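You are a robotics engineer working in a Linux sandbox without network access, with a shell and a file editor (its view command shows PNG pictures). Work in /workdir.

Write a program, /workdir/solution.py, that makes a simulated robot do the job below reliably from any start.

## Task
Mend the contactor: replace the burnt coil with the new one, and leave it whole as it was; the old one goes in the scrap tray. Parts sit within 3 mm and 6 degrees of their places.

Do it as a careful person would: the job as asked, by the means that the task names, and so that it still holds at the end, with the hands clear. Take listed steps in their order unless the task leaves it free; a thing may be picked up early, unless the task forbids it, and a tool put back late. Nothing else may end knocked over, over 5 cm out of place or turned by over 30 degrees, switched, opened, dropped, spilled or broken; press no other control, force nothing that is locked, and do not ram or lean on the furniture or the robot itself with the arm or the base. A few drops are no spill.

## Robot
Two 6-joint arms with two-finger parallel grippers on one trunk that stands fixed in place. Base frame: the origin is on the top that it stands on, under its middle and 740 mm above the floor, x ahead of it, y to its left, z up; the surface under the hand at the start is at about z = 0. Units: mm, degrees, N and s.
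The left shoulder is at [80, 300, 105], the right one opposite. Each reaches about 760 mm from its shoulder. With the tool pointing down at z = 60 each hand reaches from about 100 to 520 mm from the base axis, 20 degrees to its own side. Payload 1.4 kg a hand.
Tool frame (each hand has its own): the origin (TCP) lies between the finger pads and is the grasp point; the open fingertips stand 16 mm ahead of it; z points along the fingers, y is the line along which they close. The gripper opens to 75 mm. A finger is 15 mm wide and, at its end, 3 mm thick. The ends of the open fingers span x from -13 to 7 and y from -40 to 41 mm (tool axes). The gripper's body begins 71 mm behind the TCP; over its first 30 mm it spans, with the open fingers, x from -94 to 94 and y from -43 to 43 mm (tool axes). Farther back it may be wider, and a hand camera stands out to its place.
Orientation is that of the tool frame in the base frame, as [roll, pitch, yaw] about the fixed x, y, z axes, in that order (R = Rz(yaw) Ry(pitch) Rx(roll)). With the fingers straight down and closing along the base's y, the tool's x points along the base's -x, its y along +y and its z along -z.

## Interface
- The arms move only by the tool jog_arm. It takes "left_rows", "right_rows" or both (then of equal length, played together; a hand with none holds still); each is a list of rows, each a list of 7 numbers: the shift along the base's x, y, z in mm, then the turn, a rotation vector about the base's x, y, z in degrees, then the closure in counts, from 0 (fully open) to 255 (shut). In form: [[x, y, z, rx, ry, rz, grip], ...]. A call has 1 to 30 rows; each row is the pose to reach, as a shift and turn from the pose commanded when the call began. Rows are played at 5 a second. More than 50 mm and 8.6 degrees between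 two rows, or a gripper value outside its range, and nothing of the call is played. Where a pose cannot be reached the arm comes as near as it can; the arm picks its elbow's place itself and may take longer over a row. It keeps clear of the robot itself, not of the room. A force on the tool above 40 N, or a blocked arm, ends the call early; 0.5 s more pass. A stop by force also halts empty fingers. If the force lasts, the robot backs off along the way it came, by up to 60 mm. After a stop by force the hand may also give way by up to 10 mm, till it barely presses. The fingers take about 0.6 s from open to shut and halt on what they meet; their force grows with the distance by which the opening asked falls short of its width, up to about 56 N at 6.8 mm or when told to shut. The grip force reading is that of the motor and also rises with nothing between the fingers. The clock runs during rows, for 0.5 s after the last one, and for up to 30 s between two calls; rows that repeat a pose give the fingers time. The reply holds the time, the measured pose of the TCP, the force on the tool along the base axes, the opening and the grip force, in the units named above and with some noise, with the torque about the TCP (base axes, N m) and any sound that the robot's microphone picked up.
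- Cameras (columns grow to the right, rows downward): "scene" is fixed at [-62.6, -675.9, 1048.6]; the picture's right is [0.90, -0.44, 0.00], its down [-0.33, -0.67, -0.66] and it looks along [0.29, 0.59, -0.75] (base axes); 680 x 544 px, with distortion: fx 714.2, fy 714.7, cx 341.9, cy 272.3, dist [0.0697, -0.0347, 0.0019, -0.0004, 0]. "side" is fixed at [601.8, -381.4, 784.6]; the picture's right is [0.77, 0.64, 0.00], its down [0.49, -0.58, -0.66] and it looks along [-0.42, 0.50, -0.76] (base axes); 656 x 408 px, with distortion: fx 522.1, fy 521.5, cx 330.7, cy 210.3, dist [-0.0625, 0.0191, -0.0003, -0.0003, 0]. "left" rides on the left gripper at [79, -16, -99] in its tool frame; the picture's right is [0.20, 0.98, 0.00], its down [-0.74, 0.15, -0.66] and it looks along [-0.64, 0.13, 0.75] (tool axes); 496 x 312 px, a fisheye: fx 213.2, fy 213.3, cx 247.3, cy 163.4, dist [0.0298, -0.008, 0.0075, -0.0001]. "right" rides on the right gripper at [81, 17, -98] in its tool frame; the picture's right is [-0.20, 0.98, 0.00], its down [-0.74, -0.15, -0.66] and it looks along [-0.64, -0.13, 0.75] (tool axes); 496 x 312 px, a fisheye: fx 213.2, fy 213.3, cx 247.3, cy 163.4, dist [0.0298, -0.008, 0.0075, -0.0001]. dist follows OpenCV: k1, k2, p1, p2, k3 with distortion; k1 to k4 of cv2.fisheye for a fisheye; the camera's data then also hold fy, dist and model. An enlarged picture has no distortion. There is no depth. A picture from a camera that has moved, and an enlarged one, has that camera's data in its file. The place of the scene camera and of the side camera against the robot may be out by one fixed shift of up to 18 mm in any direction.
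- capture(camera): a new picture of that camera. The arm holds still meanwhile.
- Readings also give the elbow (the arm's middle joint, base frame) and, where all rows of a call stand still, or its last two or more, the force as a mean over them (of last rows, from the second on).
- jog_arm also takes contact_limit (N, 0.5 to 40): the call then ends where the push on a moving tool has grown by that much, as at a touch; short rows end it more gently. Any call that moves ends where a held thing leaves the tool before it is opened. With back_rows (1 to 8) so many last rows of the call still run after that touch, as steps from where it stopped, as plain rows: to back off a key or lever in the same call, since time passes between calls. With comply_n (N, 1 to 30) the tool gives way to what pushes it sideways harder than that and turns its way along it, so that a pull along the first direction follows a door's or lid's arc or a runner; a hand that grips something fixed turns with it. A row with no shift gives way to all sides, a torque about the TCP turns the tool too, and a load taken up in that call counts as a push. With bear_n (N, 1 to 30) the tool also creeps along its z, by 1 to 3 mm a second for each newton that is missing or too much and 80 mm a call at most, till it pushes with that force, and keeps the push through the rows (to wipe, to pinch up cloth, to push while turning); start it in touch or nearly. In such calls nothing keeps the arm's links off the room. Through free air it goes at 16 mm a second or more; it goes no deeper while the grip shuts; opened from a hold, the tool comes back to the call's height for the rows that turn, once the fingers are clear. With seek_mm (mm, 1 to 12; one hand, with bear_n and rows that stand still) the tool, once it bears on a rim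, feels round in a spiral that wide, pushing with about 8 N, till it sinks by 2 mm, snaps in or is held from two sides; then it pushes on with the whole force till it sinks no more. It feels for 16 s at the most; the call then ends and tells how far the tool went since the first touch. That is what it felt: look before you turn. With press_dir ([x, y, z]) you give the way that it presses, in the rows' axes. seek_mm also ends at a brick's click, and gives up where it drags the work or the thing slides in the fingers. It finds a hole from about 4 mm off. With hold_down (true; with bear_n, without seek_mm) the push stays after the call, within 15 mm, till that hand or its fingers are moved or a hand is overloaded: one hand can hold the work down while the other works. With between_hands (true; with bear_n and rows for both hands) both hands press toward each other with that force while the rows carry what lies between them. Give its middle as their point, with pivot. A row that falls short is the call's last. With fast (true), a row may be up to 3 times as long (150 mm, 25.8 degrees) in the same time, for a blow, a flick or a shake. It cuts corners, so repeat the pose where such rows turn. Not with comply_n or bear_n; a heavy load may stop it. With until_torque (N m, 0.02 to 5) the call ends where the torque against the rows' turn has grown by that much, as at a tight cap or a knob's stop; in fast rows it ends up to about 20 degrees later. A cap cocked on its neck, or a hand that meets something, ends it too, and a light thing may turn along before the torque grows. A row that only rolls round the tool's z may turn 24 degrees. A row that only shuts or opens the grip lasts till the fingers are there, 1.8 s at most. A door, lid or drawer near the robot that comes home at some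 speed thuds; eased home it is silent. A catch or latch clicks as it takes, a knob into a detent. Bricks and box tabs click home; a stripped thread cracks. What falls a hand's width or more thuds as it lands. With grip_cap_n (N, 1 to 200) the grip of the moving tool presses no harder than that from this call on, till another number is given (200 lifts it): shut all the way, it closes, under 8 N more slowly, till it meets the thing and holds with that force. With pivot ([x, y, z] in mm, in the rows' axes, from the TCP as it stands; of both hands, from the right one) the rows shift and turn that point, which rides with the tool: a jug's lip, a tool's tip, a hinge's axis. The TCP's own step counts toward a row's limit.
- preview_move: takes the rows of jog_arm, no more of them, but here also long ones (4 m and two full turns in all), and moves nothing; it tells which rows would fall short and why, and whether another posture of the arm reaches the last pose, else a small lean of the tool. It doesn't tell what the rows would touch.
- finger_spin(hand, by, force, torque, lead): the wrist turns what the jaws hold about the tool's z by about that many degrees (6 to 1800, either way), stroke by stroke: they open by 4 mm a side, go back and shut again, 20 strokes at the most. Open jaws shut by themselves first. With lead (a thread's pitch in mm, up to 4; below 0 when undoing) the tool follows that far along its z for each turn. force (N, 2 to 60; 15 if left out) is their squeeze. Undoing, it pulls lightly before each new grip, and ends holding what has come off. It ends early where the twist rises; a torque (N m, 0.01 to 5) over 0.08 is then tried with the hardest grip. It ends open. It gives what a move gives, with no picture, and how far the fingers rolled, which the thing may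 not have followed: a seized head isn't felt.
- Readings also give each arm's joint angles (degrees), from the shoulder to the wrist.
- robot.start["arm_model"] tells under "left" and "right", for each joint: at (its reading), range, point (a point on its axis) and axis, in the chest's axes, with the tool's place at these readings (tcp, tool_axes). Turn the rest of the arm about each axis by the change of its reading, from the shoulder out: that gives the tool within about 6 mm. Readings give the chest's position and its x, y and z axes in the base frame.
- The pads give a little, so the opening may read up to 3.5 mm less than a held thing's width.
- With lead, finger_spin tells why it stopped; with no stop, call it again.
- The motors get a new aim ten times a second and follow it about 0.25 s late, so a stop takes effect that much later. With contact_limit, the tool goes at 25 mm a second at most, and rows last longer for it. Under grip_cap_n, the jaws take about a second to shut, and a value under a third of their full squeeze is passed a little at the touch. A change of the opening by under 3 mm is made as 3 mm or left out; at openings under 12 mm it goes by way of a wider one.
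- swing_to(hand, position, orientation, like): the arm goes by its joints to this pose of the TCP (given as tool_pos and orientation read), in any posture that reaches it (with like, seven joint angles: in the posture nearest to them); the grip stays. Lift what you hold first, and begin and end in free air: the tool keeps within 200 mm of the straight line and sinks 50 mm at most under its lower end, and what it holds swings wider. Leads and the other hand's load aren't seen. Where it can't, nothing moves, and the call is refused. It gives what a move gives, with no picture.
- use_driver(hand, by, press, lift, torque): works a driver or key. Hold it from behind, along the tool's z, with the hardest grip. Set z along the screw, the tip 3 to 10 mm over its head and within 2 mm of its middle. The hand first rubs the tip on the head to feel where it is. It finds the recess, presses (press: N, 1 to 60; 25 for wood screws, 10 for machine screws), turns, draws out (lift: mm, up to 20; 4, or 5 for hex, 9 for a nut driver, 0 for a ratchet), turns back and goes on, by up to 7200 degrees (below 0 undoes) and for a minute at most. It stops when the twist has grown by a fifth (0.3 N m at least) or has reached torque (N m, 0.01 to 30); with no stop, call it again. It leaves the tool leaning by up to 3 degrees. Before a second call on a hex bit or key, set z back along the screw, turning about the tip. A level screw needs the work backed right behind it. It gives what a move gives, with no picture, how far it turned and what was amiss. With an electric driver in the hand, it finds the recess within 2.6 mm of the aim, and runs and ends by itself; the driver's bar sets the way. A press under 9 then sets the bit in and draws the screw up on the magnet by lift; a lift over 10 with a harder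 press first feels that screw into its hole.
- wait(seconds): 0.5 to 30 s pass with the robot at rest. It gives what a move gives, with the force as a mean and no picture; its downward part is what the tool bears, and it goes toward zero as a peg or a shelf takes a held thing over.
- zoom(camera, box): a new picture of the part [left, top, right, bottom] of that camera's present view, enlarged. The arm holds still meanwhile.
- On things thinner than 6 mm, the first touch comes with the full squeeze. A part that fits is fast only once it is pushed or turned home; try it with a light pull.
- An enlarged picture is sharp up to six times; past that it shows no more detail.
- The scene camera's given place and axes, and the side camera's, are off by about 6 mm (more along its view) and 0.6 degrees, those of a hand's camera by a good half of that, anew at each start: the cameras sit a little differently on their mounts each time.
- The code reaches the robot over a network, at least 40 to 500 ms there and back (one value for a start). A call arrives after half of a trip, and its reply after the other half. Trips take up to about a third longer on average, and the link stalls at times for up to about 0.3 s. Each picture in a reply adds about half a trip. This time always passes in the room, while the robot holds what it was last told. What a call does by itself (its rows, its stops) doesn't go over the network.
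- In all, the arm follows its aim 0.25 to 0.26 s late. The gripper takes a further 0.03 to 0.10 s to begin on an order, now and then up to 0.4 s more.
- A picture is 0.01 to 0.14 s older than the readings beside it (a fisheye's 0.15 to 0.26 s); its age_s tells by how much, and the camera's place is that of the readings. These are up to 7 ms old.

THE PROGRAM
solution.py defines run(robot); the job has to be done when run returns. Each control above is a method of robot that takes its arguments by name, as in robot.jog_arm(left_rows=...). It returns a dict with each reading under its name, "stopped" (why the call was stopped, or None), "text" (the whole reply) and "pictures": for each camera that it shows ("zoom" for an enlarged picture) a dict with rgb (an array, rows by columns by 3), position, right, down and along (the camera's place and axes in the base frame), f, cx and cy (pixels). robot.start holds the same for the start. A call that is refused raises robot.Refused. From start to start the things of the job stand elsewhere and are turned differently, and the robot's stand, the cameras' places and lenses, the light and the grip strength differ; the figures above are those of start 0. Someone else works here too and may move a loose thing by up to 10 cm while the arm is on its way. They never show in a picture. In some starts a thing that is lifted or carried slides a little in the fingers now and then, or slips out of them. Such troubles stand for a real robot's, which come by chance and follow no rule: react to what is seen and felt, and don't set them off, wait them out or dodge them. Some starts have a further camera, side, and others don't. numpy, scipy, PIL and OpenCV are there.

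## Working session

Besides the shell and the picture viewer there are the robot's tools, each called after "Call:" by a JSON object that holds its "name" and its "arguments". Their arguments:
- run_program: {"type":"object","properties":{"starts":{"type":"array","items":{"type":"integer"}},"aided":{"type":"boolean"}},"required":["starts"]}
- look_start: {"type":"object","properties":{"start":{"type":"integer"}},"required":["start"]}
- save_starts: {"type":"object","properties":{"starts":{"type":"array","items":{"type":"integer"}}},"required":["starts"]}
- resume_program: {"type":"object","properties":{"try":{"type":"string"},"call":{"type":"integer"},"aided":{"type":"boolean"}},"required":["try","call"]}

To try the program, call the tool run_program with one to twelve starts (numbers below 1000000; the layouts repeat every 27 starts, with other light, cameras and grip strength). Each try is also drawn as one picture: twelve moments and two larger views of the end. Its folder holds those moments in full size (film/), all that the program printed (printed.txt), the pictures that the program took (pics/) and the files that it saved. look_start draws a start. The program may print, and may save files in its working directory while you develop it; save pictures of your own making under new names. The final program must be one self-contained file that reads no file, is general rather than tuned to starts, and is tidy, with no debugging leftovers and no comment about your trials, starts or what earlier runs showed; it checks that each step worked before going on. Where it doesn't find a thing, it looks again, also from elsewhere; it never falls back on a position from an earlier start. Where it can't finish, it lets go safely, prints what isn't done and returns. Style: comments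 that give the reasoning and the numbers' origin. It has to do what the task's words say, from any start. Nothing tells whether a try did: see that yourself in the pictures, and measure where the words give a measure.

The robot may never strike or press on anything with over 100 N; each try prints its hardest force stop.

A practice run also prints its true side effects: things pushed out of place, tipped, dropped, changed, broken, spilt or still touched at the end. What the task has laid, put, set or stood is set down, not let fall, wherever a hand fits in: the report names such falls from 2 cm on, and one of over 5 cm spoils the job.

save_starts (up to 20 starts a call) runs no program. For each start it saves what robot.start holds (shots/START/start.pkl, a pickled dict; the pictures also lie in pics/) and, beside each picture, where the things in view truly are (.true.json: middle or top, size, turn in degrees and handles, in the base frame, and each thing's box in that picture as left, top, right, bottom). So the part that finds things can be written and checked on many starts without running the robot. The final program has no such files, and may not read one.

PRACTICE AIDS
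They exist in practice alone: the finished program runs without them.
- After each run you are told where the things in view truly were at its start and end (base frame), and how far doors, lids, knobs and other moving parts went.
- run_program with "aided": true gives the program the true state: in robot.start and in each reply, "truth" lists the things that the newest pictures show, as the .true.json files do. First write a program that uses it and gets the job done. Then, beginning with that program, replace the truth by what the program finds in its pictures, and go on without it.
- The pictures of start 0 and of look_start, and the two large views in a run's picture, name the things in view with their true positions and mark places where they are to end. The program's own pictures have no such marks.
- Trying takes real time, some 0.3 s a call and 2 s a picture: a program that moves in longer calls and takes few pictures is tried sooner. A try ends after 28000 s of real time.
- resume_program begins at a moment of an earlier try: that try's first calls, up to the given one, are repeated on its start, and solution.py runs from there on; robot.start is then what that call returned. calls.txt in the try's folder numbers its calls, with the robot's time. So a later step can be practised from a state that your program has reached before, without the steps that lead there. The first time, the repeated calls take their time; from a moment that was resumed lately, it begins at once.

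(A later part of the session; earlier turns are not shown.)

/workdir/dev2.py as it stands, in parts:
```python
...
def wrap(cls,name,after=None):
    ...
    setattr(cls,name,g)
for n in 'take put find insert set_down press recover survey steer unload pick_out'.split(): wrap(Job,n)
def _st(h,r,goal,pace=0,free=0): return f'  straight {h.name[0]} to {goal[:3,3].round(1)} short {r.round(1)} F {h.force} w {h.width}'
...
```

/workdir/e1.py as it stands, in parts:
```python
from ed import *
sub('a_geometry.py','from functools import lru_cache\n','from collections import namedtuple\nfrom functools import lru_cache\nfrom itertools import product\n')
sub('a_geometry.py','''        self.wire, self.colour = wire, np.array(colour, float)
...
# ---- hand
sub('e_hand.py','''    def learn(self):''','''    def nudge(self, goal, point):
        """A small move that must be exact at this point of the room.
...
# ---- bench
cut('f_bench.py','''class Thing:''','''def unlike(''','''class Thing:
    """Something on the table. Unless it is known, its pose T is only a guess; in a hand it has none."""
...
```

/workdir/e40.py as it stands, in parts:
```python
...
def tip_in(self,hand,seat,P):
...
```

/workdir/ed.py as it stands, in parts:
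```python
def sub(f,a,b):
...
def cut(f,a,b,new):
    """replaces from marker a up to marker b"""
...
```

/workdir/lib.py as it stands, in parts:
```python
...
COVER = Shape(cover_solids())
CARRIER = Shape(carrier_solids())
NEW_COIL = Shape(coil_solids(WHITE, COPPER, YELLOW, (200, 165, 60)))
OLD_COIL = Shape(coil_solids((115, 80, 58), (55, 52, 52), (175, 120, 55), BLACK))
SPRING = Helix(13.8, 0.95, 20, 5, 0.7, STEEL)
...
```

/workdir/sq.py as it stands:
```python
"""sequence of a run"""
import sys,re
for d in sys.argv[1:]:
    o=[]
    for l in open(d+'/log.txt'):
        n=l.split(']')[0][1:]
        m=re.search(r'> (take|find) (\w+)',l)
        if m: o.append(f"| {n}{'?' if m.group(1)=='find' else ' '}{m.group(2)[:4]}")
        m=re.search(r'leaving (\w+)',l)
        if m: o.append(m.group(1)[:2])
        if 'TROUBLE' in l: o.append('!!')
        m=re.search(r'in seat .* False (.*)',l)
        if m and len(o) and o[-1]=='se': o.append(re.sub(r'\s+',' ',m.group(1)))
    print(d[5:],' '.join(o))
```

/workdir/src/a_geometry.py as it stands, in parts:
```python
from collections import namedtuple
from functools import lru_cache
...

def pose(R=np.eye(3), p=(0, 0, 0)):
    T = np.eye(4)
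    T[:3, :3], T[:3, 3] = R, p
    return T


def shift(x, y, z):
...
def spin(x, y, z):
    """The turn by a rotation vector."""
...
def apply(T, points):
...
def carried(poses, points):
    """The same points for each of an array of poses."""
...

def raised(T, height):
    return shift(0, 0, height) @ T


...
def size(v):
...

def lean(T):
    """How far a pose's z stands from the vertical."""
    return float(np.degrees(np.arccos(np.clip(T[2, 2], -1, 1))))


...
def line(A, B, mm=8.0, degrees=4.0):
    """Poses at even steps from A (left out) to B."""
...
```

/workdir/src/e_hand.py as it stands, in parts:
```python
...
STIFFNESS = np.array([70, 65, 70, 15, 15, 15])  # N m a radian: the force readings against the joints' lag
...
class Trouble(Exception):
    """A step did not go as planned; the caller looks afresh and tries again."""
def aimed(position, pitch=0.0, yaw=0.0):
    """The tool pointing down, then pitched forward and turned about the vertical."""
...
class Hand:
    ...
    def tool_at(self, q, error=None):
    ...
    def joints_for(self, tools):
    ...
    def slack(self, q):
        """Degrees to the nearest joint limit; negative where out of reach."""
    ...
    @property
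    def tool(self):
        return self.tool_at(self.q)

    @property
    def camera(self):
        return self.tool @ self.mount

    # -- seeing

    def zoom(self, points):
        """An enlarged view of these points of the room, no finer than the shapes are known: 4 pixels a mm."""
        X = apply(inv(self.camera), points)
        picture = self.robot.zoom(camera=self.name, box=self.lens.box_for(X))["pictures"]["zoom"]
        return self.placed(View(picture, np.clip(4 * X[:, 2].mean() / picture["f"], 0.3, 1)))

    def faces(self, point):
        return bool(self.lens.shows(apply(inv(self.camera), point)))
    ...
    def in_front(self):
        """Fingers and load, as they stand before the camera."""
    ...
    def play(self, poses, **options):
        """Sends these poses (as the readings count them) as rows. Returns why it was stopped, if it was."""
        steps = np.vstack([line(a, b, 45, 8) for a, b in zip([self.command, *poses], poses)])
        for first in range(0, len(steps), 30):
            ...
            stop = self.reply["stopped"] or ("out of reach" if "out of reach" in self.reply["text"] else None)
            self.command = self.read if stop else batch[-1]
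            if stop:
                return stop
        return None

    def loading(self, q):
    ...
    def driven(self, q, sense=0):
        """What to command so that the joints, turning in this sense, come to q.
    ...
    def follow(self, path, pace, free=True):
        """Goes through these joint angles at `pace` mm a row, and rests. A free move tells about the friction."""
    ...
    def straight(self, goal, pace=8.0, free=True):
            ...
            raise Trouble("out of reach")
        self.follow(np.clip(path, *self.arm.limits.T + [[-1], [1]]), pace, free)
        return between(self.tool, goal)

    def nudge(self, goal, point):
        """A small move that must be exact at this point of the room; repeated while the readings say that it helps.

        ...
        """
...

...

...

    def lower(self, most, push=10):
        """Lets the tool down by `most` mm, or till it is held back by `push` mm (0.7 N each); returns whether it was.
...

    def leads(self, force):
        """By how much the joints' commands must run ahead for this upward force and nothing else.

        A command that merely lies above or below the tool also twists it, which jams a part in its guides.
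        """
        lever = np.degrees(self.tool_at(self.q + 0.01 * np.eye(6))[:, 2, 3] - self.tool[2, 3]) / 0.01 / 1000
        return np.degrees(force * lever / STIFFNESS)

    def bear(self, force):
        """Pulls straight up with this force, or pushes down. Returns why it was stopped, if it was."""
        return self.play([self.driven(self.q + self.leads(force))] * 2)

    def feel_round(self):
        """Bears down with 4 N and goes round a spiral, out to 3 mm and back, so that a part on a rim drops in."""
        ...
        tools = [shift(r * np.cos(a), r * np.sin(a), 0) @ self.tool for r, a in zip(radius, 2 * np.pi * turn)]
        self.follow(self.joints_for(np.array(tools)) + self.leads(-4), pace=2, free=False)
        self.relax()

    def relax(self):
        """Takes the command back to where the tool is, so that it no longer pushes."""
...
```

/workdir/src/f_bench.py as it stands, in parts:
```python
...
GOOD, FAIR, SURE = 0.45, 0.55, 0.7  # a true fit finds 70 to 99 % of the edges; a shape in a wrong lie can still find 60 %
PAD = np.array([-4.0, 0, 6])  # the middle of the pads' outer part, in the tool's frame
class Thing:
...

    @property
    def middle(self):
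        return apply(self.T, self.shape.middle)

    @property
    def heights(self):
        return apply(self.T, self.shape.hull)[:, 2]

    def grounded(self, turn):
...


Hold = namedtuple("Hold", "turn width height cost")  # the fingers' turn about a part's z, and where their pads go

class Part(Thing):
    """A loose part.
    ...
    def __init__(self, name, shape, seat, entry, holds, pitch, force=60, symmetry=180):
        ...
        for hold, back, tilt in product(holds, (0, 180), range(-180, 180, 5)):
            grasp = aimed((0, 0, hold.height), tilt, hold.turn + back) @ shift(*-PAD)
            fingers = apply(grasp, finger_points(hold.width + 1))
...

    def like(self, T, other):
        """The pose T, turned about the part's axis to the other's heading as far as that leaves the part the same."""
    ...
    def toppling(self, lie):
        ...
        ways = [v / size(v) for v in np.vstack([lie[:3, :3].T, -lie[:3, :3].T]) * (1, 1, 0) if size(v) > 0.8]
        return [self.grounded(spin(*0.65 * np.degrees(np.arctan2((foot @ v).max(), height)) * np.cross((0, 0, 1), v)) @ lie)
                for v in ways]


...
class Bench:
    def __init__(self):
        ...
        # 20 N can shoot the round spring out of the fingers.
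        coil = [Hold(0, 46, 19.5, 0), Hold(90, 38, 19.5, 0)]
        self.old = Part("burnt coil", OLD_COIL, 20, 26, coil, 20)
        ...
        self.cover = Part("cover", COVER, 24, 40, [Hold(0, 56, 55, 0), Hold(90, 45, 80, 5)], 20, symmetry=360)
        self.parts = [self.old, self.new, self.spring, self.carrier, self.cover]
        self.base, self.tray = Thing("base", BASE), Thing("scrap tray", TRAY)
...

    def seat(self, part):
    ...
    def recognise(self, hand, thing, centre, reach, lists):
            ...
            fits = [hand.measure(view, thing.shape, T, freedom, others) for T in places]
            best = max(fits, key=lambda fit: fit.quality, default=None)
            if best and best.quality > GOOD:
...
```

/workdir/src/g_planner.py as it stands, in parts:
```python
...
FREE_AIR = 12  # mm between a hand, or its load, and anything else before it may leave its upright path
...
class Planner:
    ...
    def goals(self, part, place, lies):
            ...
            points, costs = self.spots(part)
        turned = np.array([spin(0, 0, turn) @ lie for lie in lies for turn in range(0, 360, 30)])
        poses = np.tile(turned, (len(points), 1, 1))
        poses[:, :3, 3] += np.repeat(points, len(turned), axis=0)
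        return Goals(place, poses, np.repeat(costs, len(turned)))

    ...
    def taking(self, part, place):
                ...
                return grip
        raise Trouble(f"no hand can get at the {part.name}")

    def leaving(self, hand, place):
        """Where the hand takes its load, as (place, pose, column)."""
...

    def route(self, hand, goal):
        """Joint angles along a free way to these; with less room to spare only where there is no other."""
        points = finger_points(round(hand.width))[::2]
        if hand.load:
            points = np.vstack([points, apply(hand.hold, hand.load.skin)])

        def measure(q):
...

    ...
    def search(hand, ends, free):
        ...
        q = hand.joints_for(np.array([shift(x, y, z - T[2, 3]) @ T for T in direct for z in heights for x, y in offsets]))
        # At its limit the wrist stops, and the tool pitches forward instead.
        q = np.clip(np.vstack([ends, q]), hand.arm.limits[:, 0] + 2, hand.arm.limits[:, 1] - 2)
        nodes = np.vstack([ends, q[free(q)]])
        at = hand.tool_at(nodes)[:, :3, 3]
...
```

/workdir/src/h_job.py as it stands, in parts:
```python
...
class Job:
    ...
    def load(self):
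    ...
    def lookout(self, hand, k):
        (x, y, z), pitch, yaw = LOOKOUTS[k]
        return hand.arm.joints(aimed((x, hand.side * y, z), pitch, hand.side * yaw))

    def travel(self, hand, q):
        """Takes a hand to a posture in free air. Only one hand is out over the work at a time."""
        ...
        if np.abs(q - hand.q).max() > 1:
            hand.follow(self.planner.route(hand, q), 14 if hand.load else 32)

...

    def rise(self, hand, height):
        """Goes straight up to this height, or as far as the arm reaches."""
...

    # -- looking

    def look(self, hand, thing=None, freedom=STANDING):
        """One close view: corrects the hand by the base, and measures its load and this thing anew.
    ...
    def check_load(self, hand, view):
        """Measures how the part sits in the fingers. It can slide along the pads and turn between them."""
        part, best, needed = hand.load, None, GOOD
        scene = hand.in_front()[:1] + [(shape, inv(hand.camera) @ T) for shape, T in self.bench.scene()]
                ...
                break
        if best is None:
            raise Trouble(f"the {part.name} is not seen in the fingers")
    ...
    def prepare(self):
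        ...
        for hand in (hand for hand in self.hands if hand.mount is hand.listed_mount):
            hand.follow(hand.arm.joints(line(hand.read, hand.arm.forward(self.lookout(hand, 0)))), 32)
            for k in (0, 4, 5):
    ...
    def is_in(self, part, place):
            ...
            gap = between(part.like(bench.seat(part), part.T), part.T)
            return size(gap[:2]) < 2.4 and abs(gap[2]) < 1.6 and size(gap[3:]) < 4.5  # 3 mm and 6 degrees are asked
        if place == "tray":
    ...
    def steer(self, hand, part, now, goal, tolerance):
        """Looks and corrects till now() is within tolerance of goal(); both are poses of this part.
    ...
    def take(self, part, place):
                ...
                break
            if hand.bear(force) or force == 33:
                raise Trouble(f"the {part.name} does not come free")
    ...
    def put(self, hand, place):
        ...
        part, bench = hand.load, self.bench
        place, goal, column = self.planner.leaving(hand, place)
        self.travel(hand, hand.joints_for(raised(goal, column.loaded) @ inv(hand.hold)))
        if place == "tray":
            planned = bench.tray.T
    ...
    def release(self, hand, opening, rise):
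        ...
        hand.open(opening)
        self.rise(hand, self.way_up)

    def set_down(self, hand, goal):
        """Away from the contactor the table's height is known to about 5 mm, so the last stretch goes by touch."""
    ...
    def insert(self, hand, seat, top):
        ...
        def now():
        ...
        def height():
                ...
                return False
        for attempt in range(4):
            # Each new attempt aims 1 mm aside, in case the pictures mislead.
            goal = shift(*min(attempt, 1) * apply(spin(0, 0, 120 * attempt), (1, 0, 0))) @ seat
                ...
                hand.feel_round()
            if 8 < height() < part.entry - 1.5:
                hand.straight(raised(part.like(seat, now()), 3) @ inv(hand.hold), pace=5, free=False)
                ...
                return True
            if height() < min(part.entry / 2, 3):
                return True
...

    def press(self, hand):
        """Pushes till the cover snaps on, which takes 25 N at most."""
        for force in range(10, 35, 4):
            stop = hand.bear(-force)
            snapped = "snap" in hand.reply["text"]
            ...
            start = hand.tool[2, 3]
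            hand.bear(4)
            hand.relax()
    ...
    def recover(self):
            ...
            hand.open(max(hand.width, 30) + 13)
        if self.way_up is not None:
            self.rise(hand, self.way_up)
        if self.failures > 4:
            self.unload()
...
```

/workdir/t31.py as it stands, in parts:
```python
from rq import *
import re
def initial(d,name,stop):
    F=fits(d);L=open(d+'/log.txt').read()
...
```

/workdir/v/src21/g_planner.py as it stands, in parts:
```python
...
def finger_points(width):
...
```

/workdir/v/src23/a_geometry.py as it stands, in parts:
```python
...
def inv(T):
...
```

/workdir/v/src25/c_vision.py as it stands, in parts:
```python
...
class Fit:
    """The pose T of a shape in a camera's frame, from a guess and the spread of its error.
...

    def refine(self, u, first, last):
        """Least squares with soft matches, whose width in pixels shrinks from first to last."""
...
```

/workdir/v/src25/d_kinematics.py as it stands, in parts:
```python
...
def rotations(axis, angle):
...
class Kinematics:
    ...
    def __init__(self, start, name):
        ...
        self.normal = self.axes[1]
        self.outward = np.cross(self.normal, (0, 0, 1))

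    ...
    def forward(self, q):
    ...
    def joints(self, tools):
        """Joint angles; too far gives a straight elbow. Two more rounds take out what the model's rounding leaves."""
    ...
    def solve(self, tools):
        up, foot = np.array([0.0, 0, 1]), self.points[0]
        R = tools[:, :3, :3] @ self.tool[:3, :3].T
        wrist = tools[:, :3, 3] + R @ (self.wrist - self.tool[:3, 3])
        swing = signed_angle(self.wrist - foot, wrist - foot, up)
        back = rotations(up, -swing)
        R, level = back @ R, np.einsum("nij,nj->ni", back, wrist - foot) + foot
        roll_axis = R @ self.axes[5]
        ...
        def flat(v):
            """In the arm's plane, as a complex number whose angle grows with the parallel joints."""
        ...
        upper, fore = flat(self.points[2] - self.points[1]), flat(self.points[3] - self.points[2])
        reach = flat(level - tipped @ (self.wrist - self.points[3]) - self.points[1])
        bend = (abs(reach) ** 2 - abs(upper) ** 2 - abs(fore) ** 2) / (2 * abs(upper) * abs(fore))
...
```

```bash
cd /workdir && cp -r src v/src26 && python3 - <<'E'
from ed import *
sub('a_geometry.py',"from collections import namedtuple","import re\nfrom collections import namedtuple")
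sub('a_geometry.py','''def raised(T, height):''','''def turned(T, point, turn):
    """The pose T after the turn by a rotation vector about a point."""
    return shift(*point) @ spin(*turn) @ shift(*-point) @ T


def raised(T, height):''')
sub('g_planner.py',"turned = np.array([spin(0, 0, turn) @ lie","headed = np.array([spin(0, 0, turn) @ lie")
sub('g_planner.py',"np.tile(turned, (len(points), 1, 1))","np.tile(headed, (len(points), 1, 1))")
sub('g_planner.py',"np.repeat(points, len(turned), axis=0)","np.repeat(points, len(headed), axis=0)")
sub('g_planner.py',"np.repeat(costs, len(turned))","np.repeat(costs, len(headed))")
# merit
sub('c_vision.py','''    def refine(self, u, first, last):''','''    @property
    def merit(self):
        """To choose between fits: one that hides most of the shape behind something has little to get wrong."""
        return self.quality * self.count / (self.count + 100)

    def refine(self, u, first, last):''')
sub('f_bench.py',"best = max(fits, key=lambda fit: fit.quality, default=None)","best = max(fits, key=lambda fit: fit.merit, default=None)")
cut('h_job.py',"        part, best, needed = hand.load, None, GOOD","        if best is None:",'''        part, best = hand.load, None
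        scene = hand.in_front()[:1] + [(shape, inv(hand.camera) @ T) for shape, T in self.bench.scene()]
        for slide, spread in [(0, (1.5, 0.7, 1.5, 1.5, 2, 1.5))] + [(mm, (6, 1, 6, 3, 10, 3)) for mm in (0, 10, 20)]:
            guess = inv(hand.camera) @ raised(hand.tool @ hand.hold, -slide)
            fit = Fit(view, part.shape, guess, spread, scene, inv(hand.hold) @ shift(*PAD))
            if not slide and fit.count < 60 and fit.quality <= GOOD:
                return  # it is hidden from the camera, which tells nothing
            # A slide is rare, so its fit must be clearly the better one.
            if fit.quality > GOOD and (best is None or fit.merit > best.merit + 0.06):
                best = fit
                if fit.quality > SURE:
                    break
''')
# joint limits
sub('e_hand.py','''            self.command = self.read if stop else batch[-1]
''','''            self.command = self.read if stop else batch[-1]
            # A joint's reading is off by some degrees, so its end may come sooner than the model says.
            for joint in set(re.findall(r"joint ([1-6]) at its end", self.reply["text"])):
                self.arm.limits[int(joint) - 1] += 4, -4
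''')
sub('e_hand.py','''    @property
    def tool(self):''','''    def within_limits(self, q, spare=1):
        """At its limit the wrist stops, and the tool pitches forward instead."""
        return np.clip(q, self.arm.limits[:, 0] + spare, self.arm.limits[:, 1] - spare)

    @property
    def tool(self):''')
sub('e_hand.py',"self.follow(np.clip(path, *self.arm.limits.T + [[-1], [1]]), pace, free)","self.follow(self.within_limits(path, -1), pace, free)")
sub('g_planner.py','''        # At its limit the wrist stops, and the tool pitches forward instead.
        q = np.clip(np.vstack([ends, q]), hand.arm.limits[:, 0] + 2, hand.arm.limits[:, 1] - 2)
''','''        q = hand.within_limits(np.vstack([ends, q]), 2)
''')
sub('h_job.py',"return hand.arm.joints(aimed((x, hand.side * y, z), pitch, hand.side * yaw))","return hand.within_limits(hand.arm.joints(aimed((x, hand.side * y, z), pitch, hand.side * yaw)), 3)")
sub('h_job.py',"hand.follow(hand.arm.joints(line(hand.read, hand.arm.forward(self.lookout(hand, 0)))), 32)","way = line(hand.read, hand.arm.forward(self.lookout(hand, 0)))\n            hand.follow(hand.within_limits(hand.arm.joints(way)), 32)")
# forces
cut('e_hand.py',"    def leads(self, force):","    def feel_round(self):",'''    def leads(self, force):
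        """By how much the joints' commands must run ahead for this force (a vector) and nothing else.

        A command that merely lies beyond the tool also twists it, which jams a part in its guides.
        """
        lever = np.degrees(self.tool_at(self.q + 0.01 * np.eye(6))[:, :3, 3] - self.tool[:3, 3]) / 0.01 / 1000
        return np.degrees(lever @ force / STIFFNESS)

    def bear(self, force, way=UP):
        """Pulls or pushes along this way with this force. Returns why it was stopped, if it was."""
        return self.play([self.driven(self.q + self.leads(force * way))] * 2)

''')
sub('e_hand.py',"self.leads(-4)","self.leads(-4 * UP)")
sub('a_geometry.py',"def pose(R=","UP = np.array([0.0, 0, 1])\n\n\ndef pose(R=")
sub('d_kinematics.py',"up, foot = np.array([0.0, 0, 1]), self.points[0]","foot = self.points[0]")
sub('d_kinematics.py',"wrist - foot, up)","wrist - foot, UP)")
sub('d_kinematics.py',"rotations(up, -swing)","rotations(UP, -swing)")
sub('d_kinematics.py',"np.cross(self.normal, (0, 0, 1))","np.cross(self.normal, UP)")
sub('f_bench.py',"np.cross((0, 0, 1), v)","np.cross(UP, v)")
sub('a_geometry.py','''def lean(T):''','''def level(v):
    """The horizontal direction of a vector."""
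    return v * (1, 1, 0) / size(v[:2])


def lean(T):''')
sub('d_kinematics.py','''R, level = back @ R,''','''R, planar = back @ R,''')
sub('d_kinematics.py','''flat(level - tipped''','''flat(planar - tipped''')
sub('e_hand.py','''    def nudge(self, goal, point):''','''    def rise(self, height):
        """Goes straight up to this height. With the wrist at its limit, it pitches forward about its load's foot."""
        foot = (self.tool @ self.hold if self.load else self.tool)[:3, 3]
        axis = np.cross(level(foot - self.arm.points[0]), UP)
        pitched = np.array([turned(self.tool, foot, pitch * axis) for pitch in np.arange(0, 20, 0.25)])
        steps = [self.joints_for(raised(pitched, lift)) for lift in np.arange(3, height - self.tool[2, 3] + 2, 3)]
        path = [q[self.slack(q) > 1][0] for q in steps if self.slack(q).max() > 1]
        if path:
            self.follow(path, pace=6, free=False)

    def nudge(self, goal, point):''')
cut('h_job.py',"    def rise(self, hand, height):","    # -- looking",'''    def back_out(self, hand):
        if self.way_up is not None:
            hand.rise(self.way_up)
        self.way_up = None

    def get_clear(self, hand):
        """A part can slide down in the fingers, so the hand rises till the part is seen to hang in free air."""
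        for _ in range(4):
            lack = self.planner.lacking(hand)
            if not lack:
                return
            hand.rise(hand.tool[2, 3] + lack + 4)
            self.look(hand)
        raise Trouble(f"the {hand.load.name} does not get clear")

    def carry(self, hand, q):
        """Takes the load to a posture. Before the way narrows it is looked at; returns False if it has slid."""
        path, hold = self.planner.route(hand, q), hand.hold
        roomy = np.flatnonzero(np.linalg.norm((hand.tool_at(path) - hand.tool_at(q))[:, :3, 3], axis=1) > 70)
        if len(roomy) > 4:
            hand.follow(path[:roomy[-1] + 1], 14)
            path = path[roomy[-1] + 1:]
            self.look(hand)
            corners = hand.load.shape.hull
            if np.linalg.norm(apply(hold, corners) - apply(hand.hold, corners), axis=1).max() > 6:
                return False
        hand.follow(path, 14)
        return True

''')
sub('h_job.py',"hand.follow(self.planner.route(hand, q), 14 if hand.load else 32)","hand.follow(self.planner.route(hand, q), 32)")
sub('h_job.py','''        place, goal, column = self.planner.leaving(hand, place)
        self.travel(hand, hand.joints_for(raised(goal, column.loaded) @ inv(hand.hold)))
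''','''        self.get_clear(hand)
        place, goal, column = self.planner.leaving(hand, place)
        if not self.carry(hand, hand.joints_for(raised(goal, column.loaded) @ inv(hand.hold))):
            return
''')
sub('h_job.py',"        self.rise(hand, self.way_up)\n\n    def set_down","        self.back_out(hand)\n\n    def set_down")
sub('h_job.py','''        if self.way_up is not None:
            self.rise(hand, self.way_up)
''','''        self.back_out(hand)
''')
sub('g_planner.py','''    def route(self, hand, goal):
        """Joint angles along a free way to these; with less room to spare only where there is no other."""
        points = finger_points(round(hand.width))[::2]
        if hand.load:
            points = np.vstack([points, apply(hand.hold, hand.load.skin)])
''','''    def lacking(self, hand):
        """How far a hand must still rise to be in free air, give or take what its readings are off by."""
        lifts = np.arange(0, 135, 3)
        room = self.room(carried(np.array([raised(hand.tool, lift) for lift in lifts]), hand.skin)).min(1)
        return lifts[(room > FREE_AIR - 4).argmax()]

    def route(self, hand, goal):
        """Joint angles along a free way to these; with less room to spare only where there is no other."""
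        points = hand.skin
''')
sub('e_hand.py','''    # -- seeing
''','''    @property
    def skin(self):
        """Points on the fingers and the load, in the tool's frame."""
        fingers = finger_points(round(self.width))[::2]
        return np.vstack([fingers, apply(self.hold, self.load.skin)]) if self.load else fingers

    # -- seeing
''')
# spring
cut('h_job.py',"        for attempt in range(4):\n            # Each new","            if 8 < height()",'''        if part is bench.spring:
            self.tip_in(hand, seat)
            return True
        for attempt in range(4):
            # Each new attempt aims 1 mm aside, in case the pictures mislead.
            goal = shift(*min(attempt, 1) * apply(spin(0, 0, 120 * attempt), (1, 0, 0))) @ seat
            self.steer(hand, part, now, lambda: raised(part.like(goal, now()), part.entry + 2.5), 0.7)
            if hand.lower(height() - part.entry + 3.5):
                hand.feel_round()
''')
sub('h_job.py',"if height() < min(part.entry / 2, 3):","if height() < 3:")
sub('h_job.py','''    def press(self, hand):''','''    def tip_in(self, hand, seat):
        """The spring has under a millimetre of play in the coil's ring, and neither is chamfered.

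        So it is tilted by 9 degrees, which puts its far edge 4.5 mm under its near one. That edge is dipped in
        2.5 mm short of its place and pushed with 3 N against the ring, which centres it. There it is righted.
        """
        part, across = hand.load, level(hand.tool[:3, 1])
        away = np.cross(across, UP)
        to_edge = part.shape.high[0] * away
        tilted = turned(part.like(seat, hand.tool @ hand.hold), seat[:3, 3] + to_edge, 9 * across)
        over = shift(*(part.entry + 1.5) * UP - 2.5 * away) @ tilted
        self.steer(hand, part, lambda: hand.tool @ hand.hold, lambda: over, 0.9)
        hand.lower(3, push=4)
        hand.bear(1, 3 * away - UP)
        T = hand.tool @ hand.hold
        path = [turned(hand.tool, T[:3, 3] + to_edge, -tilt * across) for tilt in np.linspace(0, lean(T), 6)[1:]]
        hand.follow(hand.joints_for(np.array(path)) + hand.leads(3 * away - 3 * UP), pace=4, free=False)
        hand.relax()

    def press(self, hand):''')
sub('h_job.py',"size(gap[:2]) < 2.4 and","size(gap[:2]) < 2.6 and")
sub('e_hand.py','''    def bear(self, force, way=UP):
        """Pulls or pushes along this way with this force. Returns why it was stopped, if it was."""
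        return self.play([self.driven(self.q + self.leads(force * way))] * 2)''','''    def bear(self, force):
        """Pulls or pushes with this force. Returns why it was stopped, if it was."""
        return self.play([self.driven(self.q + self.leads(force))] * 2)''')
sub('h_job.py',"hand.bear(1, 3 * away - UP)","hand.bear(3 * away - UP)")
sub('h_job.py',"if hand.bear(force) or","if hand.bear(force * UP) or")
sub('h_job.py',"hand.bear(-force)","hand.bear(-force * UP)")
sub('h_job.py',"hand.bear(4)","hand.bear(4 * UP)")
# end-to-end hold
sub('f_bench.py','''Hold = namedtuple("Hold", "turn width height cost")  # the fingers' turn about a part's z, and where their pads go''','''# A way to hold a part: the line that the fingers close along, as a turn about its z (and a roll towards that),
# the part's width there, and the pads' height on it.
Hold = namedtuple("Hold", "turn width height cost roll", defaults=[0, 0])''')
sub('f_bench.py',"grasp = aimed((0, 0, hold.height), tilt, hold.turn + back) @ shift(*-PAD)","grasp = raised(spin(hold.roll, 0, 0) @ aimed((0, 0, 0), tilt, hold.turn + back) @ shift(*-PAD), hold.height)")
cut('f_bench.py',"        coil = [Hold(0, 46, 19.5, 0)","        self.parts = [",'''        coil = [Hold(0, 46, 19.5), Hold(90, 38, 19.5)]
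        spring = [Hold(turn, 30, 17) for turn in range(0, 180, 15)] + [Hold(0, 20, 10, cost=10, roll=90)]
        self.old = Part("burnt coil", OLD_COIL, 20, 26, coil, 20)
        self.new = Part("new coil", NEW_COIL, 20, 26, coil, 20)
        self.spring = Part("spring", SPRING, 48, 3, spring, 15, force=20, symmetry=15)
        self.carrier = Part("carrier", CARRIER, 54, 14, [Hold(0, 40, 31), Hold(90, 62, 14, cost=5)], 15, symmetry=360)
        self.cover = Part("cover", COVER, 24, 40, [Hold(0, 56, 55), Hold(90, 45, 80, cost=5)], 20, symmetry=360)
''')
sub('g_planner.py','''        raise Trouble(f"no hand can get at the {part.name}")''','''        part.known = False  # it may have been seen wrongly
        raise Trouble(f"no hand can get at the {part.name}")''')
E
sed -i 's/f.  bear {f} z/f'"'"'  bear {f.round(1)} z/' dev2.py; sed -i "s/for n in 'take put find insert set_down press recover survey steer unload pick_out'/for n in 'take put find insert set_down press recover survey steer unload pick_out tip_in'/" dev2.py
cat >> dev2.py <<'E'
wrap(Hand,'rise',lambda h,r,z:f'  rise to {z:.1f} got {h.tool[2,3]:.1f} slack {h.slack(h.q):.1f}')
wrap(Planner,'lacking',lambda p,r,h:f'  lacking {r}')
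wrap(Job,'carry',lambda j,r,h,q:f'  carry {r}')
E
grep -n "bear" dev2.py; python3 build.py && cp v/devsol.py solution.py && (python3 ph.py 12 14 & python3 ph.py 3 5; wait)
```

```text
77:wrap(Hand,'bear',lambda h,r,f:f'  bear {f.round(1)} z {h.tool[2,3]:.1f} lean {lean(h.tool@h.hold):.1f} F {h.force} M {h.reply[h.name+"_ft_torque"]}')
3 [300. -20.] cov:l20>ta(334,124) car:r10>ta(334,-164) spr:r15>ta(190,124) bur:r20>ta(406,-356) bur:r-20>tr new:l0>se spr:r15>se car:r10>se cov:l20>se 36s
12 [300. -20.] cov:r15>ta(334,-164) car:l10>ta(334,244) spr:r15>ta(214,124) bur:r20>ta(406,-356) bur:r-20>tr new:r20>se spr:r15>se car:l10>se cov:r15>se 36s
14 [350.  30.] cov:l20>ta(382,340) car:l15>ta(166,-68) spr:l15>ta(406,172) bur:l35>tr new:l5>se spr:l15>se car:l15>se cov:l20>se 18s
5 [350.  30.] cov:l20>ta(382,244) car:l15>ta(382,388) spr:l15>ta(166,-68) bur:l35>tr new:r20>se spr:l15>se car:l15>se cov:l20>se 21s
```

Call:
{"name": "run_program", "arguments": {"starts": [12,14,4,0,2,3]}}

```text
start 12: the program ran to its end; ended at 1095 s after 611 calls; force stops 0; side effects: none; picture: runs/029_start12/film.png
truly, at the start (base frame, mm): new coil middle [324.0, 111.0, 16.0], turned 159.0 degrees; contactor cover middle [300.0, -20.0, 69.0], turned -90.0 degrees; scrap tray top [243.0, -325.0, 3.0], turned -105.0 degrees; scrap tray middle [243.0, -325.0, 18.0], turned -105.0 degrees; leaflet middle [541.0, -9.0, 133.0], turned -92.0 degrees; green coil middle [150.0, -480.0, 25.0], turned 9.0 degrees
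truly, at the end (base frame, mm): 
CUT by the dev watchdog

start 14: the program ran to its end; ended at 43 s after 26 calls; force stops 0; side effects: none; picture: runs/029_start14/film.png
truly, at the start (base frame, mm): new coil middle [324.0, 183.0, 16.0], turned -94.0 degrees; contactor cover middle [350.0, 30.0, 69.0], turned -90.0 degrees; scrap tray top [279.0, -242.0, 3.0], turned -80.0 degrees; scrap tray middle [279.0, -242.0, 18.0], turned -80.0 degrees; leaflet middle [584.0, 129.0, 133.0], turned -104.0 degrees; green coil middle [200.0, -430.0, 25.0], turned 9.0 degrees
truly, at the end (base frame, mm): new coil middle [324.0, 183.0, 16.0], turned -94.0 degrees; contactor cover middle [350.0, 30.0, 69.0], turned -90.0 degrees; scrap tray top [279.0, -242.0, 3.0], turned -80.0 degrees; green coil middle [200.0, -430.0, 25.0], turned 9.0 degrees; scrap tray middle [279.0, -242.0, 18.0], turned -80.0 degrees
Could not clear the hands away: something is in the hand's way
Giving up (something is in the hand's way). Not done: burnt coil into the scrap tray, new coil into its seat, spring into its seat, carrier into its seat, cover into its seat.

start 4: the program ran to its end; ended at 930 s after 488 calls; force stops 0; side effects: none; picture: runs/029_start4/film.png
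truly, at the start (base frame, mm): new coil middle [250.0, 79.0, 16.0], turned -160.0 degrees; contactor cover middle [300.0, -70.0, 69.0], turned -90.0 degrees; scrap tray top [468.0, -320.0, 3.0], turned -100.0 degrees; scrap tray middle [468.0, -320.0, 18.0], turned -100.0 degrees; leaflet middle [504.0, 12.0, 133.0], turned -99.0 degrees; green coil middle [150.0, -530.0, 25.0], turned 9.0 degrees
truly, at the end (base frame, mm): new coil middle [301.0, -69.0, 36.0], turned 90.0 degrees; contactor cover middle [300.0, -70.0, 69.0], turned -90.0 degrees; burnt coil middle [468.0, -321.0, 20.0], turned -92.0 degrees; scrap tray top [468.0, -320.0, 3.0], turned -100.0 degrees; green coil middle [150.0, -530.0, 25.0], turned 9.0 degrees; scrap tray middle [468.0, -320.0, 18.0], turned -100.0 degrees
The contactor is mended, and the burnt coil is in the scrap tray.

start 0: the program ran to its end; ended at 554 s after 347 calls; force stops 0; side effects: none; picture: runs/029_start0/film.png
truly, at the start (base frame, mm): new coil middle [371.0, 173.0, 16.0], turned 78.0 degrees; contactor cover middle [300.0, 80.0, 69.0], turned -90.0 degrees; scrap tray top [285.0, -127.0, 3.0], turned -109.0 degrees; scrap tray middle [285.0, -127.0, 18.0], turned -109.0 degrees; leaflet middle [567.0, 107.0, 133.0], turned -88.0 degrees; green coil middle [150.0, -380.0, 25.0], turned 9.0 degrees
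truly, at the end (base frame, mm): new coil middle [301.0, 79.0, 36.0], turned 90.0 degrees; return spring middle [301.0, 80.0, 58.0], turned -95.0 degrees; contactor cover middle [300.0, 80.0, 69.0], turned -90.0 degrees; burnt coil middle [284.0, -125.0, 20.0], turned -151.0 degrees; scrap tray top [285.0, -127.0, 3.0], turned -109.0 degrees; green coil middle [150.0, -380.0, 25.0], turned 9.0 degrees; scrap tray middle [285.0, -127.0, 18.0], turned -109.0 degrees
The contactor is mended, and the burnt coil is in the scrap tray.

start 2: the program ran to its end; ended at 708 s after 401 calls; force stops 0; side effects: none; picture: runs/029_start2/film.png
truly, at the start (base frame, mm): new coil middle [449.0, 88.0, 16.0], turned 144.0 degrees; contactor cover middle [350.0, 80.0, 69.0], turned -90.0 degrees; scrap tray top [263.0, -184.0, 3.0], turned -90.0 degrees; scrap tray middle [263.0, -184.0, 18.0], turned -90.0 degrees; green coil middle [200.0, -380.0, 25.0], turned 9.0 degrees; leaflet middle [603.0, 7.0, 133.0], turned -90.0 degrees
truly, at the end (base frame, mm): new coil middle [351.0, 79.0, 36.0], turned 90.0 degrees; return spring middle [351.0, 80.0, 58.0], turned -93.0 degrees; contactor cover middle [350.0, 80.0, 69.0], turned -90.0 degrees; burnt coil middle [264.0, -182.0, 20.0], turned -151.0 degrees; scrap tray top [263.0, -184.0, 3.0], turned -90.0 degrees; green coil middle [200.0, -380.0, 25.0], turned 9.0 degrees; scrap tray middle [263.0, -184.0, 18.0], turned -90.0 degrees
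The contactor is mended, and the burnt coil is in the scrap tray.

start 3: the program ran to its end; ended at 890 s after 548 calls; force stops 0; side effects: none; picture: runs/029_start3/film.png
truly, at the start (base frame, mm): new coil middle [272.0, 251.0, 16.0], turned 92.0 degrees; contactor cover middle [300.0, -20.0, 69.0], turned -90.0 degrees; scrap tray top [250.0, -314.0, 3.0], turned -107.0 degrees; scrap tray middle [250.0, -314.0, 18.0], turned -107.0 degrees; leaflet middle [551.0, 82.0, 133.0], turned -88.0 degrees; green coil middle [150.0, -480.0, 25.0], turned 9.0 degrees
truly, at the end (base frame, mm): new coil middle [301.0, -19.0, 36.0], turned 90.0 degrees; contactor cover middle [300.0, -20.0, 69.0], turned -90.0 degrees; burnt coil middle [247.0, -312.0, 20.0], turned -90.0 degrees; scrap tray top [250.0, -314.0, 3.0], turned -107.0 degrees; green coil middle [150.0, -480.0, 25.0], turned 9.0 degrees; scrap tray middle [250.0, -314.0, 18.0], turned -107.0 degrees
The contactor is mended, and the burnt coil is in the scrap tray.
```

```bash
cd /workdir && python3 sm.py 29 29; python3 sq.py runs/029*; cut -c1-200 runs/029_start14/log.txt | head -40
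```

```text
029_start4 rrrrrrrrrrrr snap
    [294] carry: the held thing left the tool <carrier seat>
029_start12 rrlrrrlrllllll -
    [294] nudge: out of reach <spring seat>
    [485] nudge: something is in the hand's way <spring seat>
    [513] leaving: there is no place for the spring <spring seat>
    [586] straight: out of reach <spring seat>
029_start2 llllllll snap
029_start3 lrrrrrrrrrrllrrl snap
    [189] carry: the held thing left the tool <burnt coil tray>
    [276] steer: the work is not seen <burnt coil tray>
029_start0 lllllllll snap
    [152] straight: the held thing left the tool <burnt coil tray>
029_start14  -
    [10] survey: something is in the hand's way <>
029_start0 | 31?scra | 37?new | 44 cove ta | 75 carr ta | 108 spri ta | 137 burn !! | 155?burn | 157 burn tr | 182 new se | 230 spri se | 263 carr se | 303 cove se
029_start12 | 31?scra | 37?new | 44 cove ta | 73 carr ta | 113 spri ta | 150 burn ta | 186 burn tr | 219 new se | 267 spri se !! se [-0.9 -0.7 3.5 3. -1.4 -0. ] | 342 spri se | 378?spri | 429 spri ta | 462 spri !! | 487 spri se !! !! !! !! | 527?spri | 529 spri ta | 557 spri se !! se | 609?spri | 611 spri
029_start14 !! !! !! !! !! !! !! !!
029_start2 | 31?scra | 37?new | 108 cove ta | 140 carr ta | 167 spri ta | 199 burn tr | 230 new se | 278 spri se | 313 carr se | 346 cove se
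029_start3 | 31?scra | 37?new | 44 cove ta | 81 carr ta | 112 spri ta | 143 burn ta | 173 burn tr !! | 192?burn | 195 burn tr ta | 235?scra | 241 burn ta | 270 burn !! | 278?burn | 280 burn tr ta | 317?scra | 323 burn | 326?burn | 328 burn tr | 358 new ta | 388 new se | 427 spri se | 463 carr se | 500 cove se
029_start4 | 31?scra | 43?new | 50 cove ta | 90 carr ta | 118 spri ta | 149 burn tr | 182 new se | 243 spri se | 283 carr se !! | 297?carr | 300 carr ta | 325?carr | 327 carr ta | 354 carr ta | 402?carr | 404 carr se | 444 cove se
[2]     fit fingers q=0.68 n=248 f=426 d=[ 2.4 -1.  -3.1  0.2  0.5  0.2]
[3]   route left n=51 top=164
[6]     fit fingers q=0.61 n=249 f=430 d=[-1.2  0.7  0.1  0.3  0.6  0.1]
[7]   route right n=51 top=164
[8] > recover  t=21.5
[9] > survey  t=22.4
[9]   route right n=2 top=164
[10] !! TROUBLE in survey: something is in the hand's way
[10] > recover  t=23.9
[11] > survey  t=24.8
[11]   route right n=2 top=164
[12] !! TROUBLE in survey: something is in the hand's way
[12] > recover  t=26.3
[13] > survey  t=27.2
[13]   route right n=2 top=164
[14] !! TROUBLE in survey: something is in the hand's way
[14] > recover  t=28.7
[15] > survey  t=29.6
[15]   route right n=2 top=164
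[16] !! TROUBLE in survey: something is in the hand's way
[16] > recover  t=31.1
[17] > unload  t=32.0
[17] > survey  t=32.0
[17]   route right n=2 top=164
[18] !! TROUBLE in survey: something is in the hand's way
[18] > recover  t=33.5
[19] > unload  t=34.5
[19] > survey  t=34.5
[19]   route right n=2 top=164
[20] !! TROUBLE in survey: something is in the hand's way
[20] > recover  t=36.0
[21] > unload  t=36.9
[21] > survey  t=36.9
[21]   route right n=2 top=164
[22] !! TROUBLE in survey: something is in the hand's way
[22] > recover  t=38.4
[23] > unload  t=39.3
[23] > survey  t=39.3
[23]   route right n=2 top=164
[24] !! TROUBLE in survey: something is in the hand's way
```

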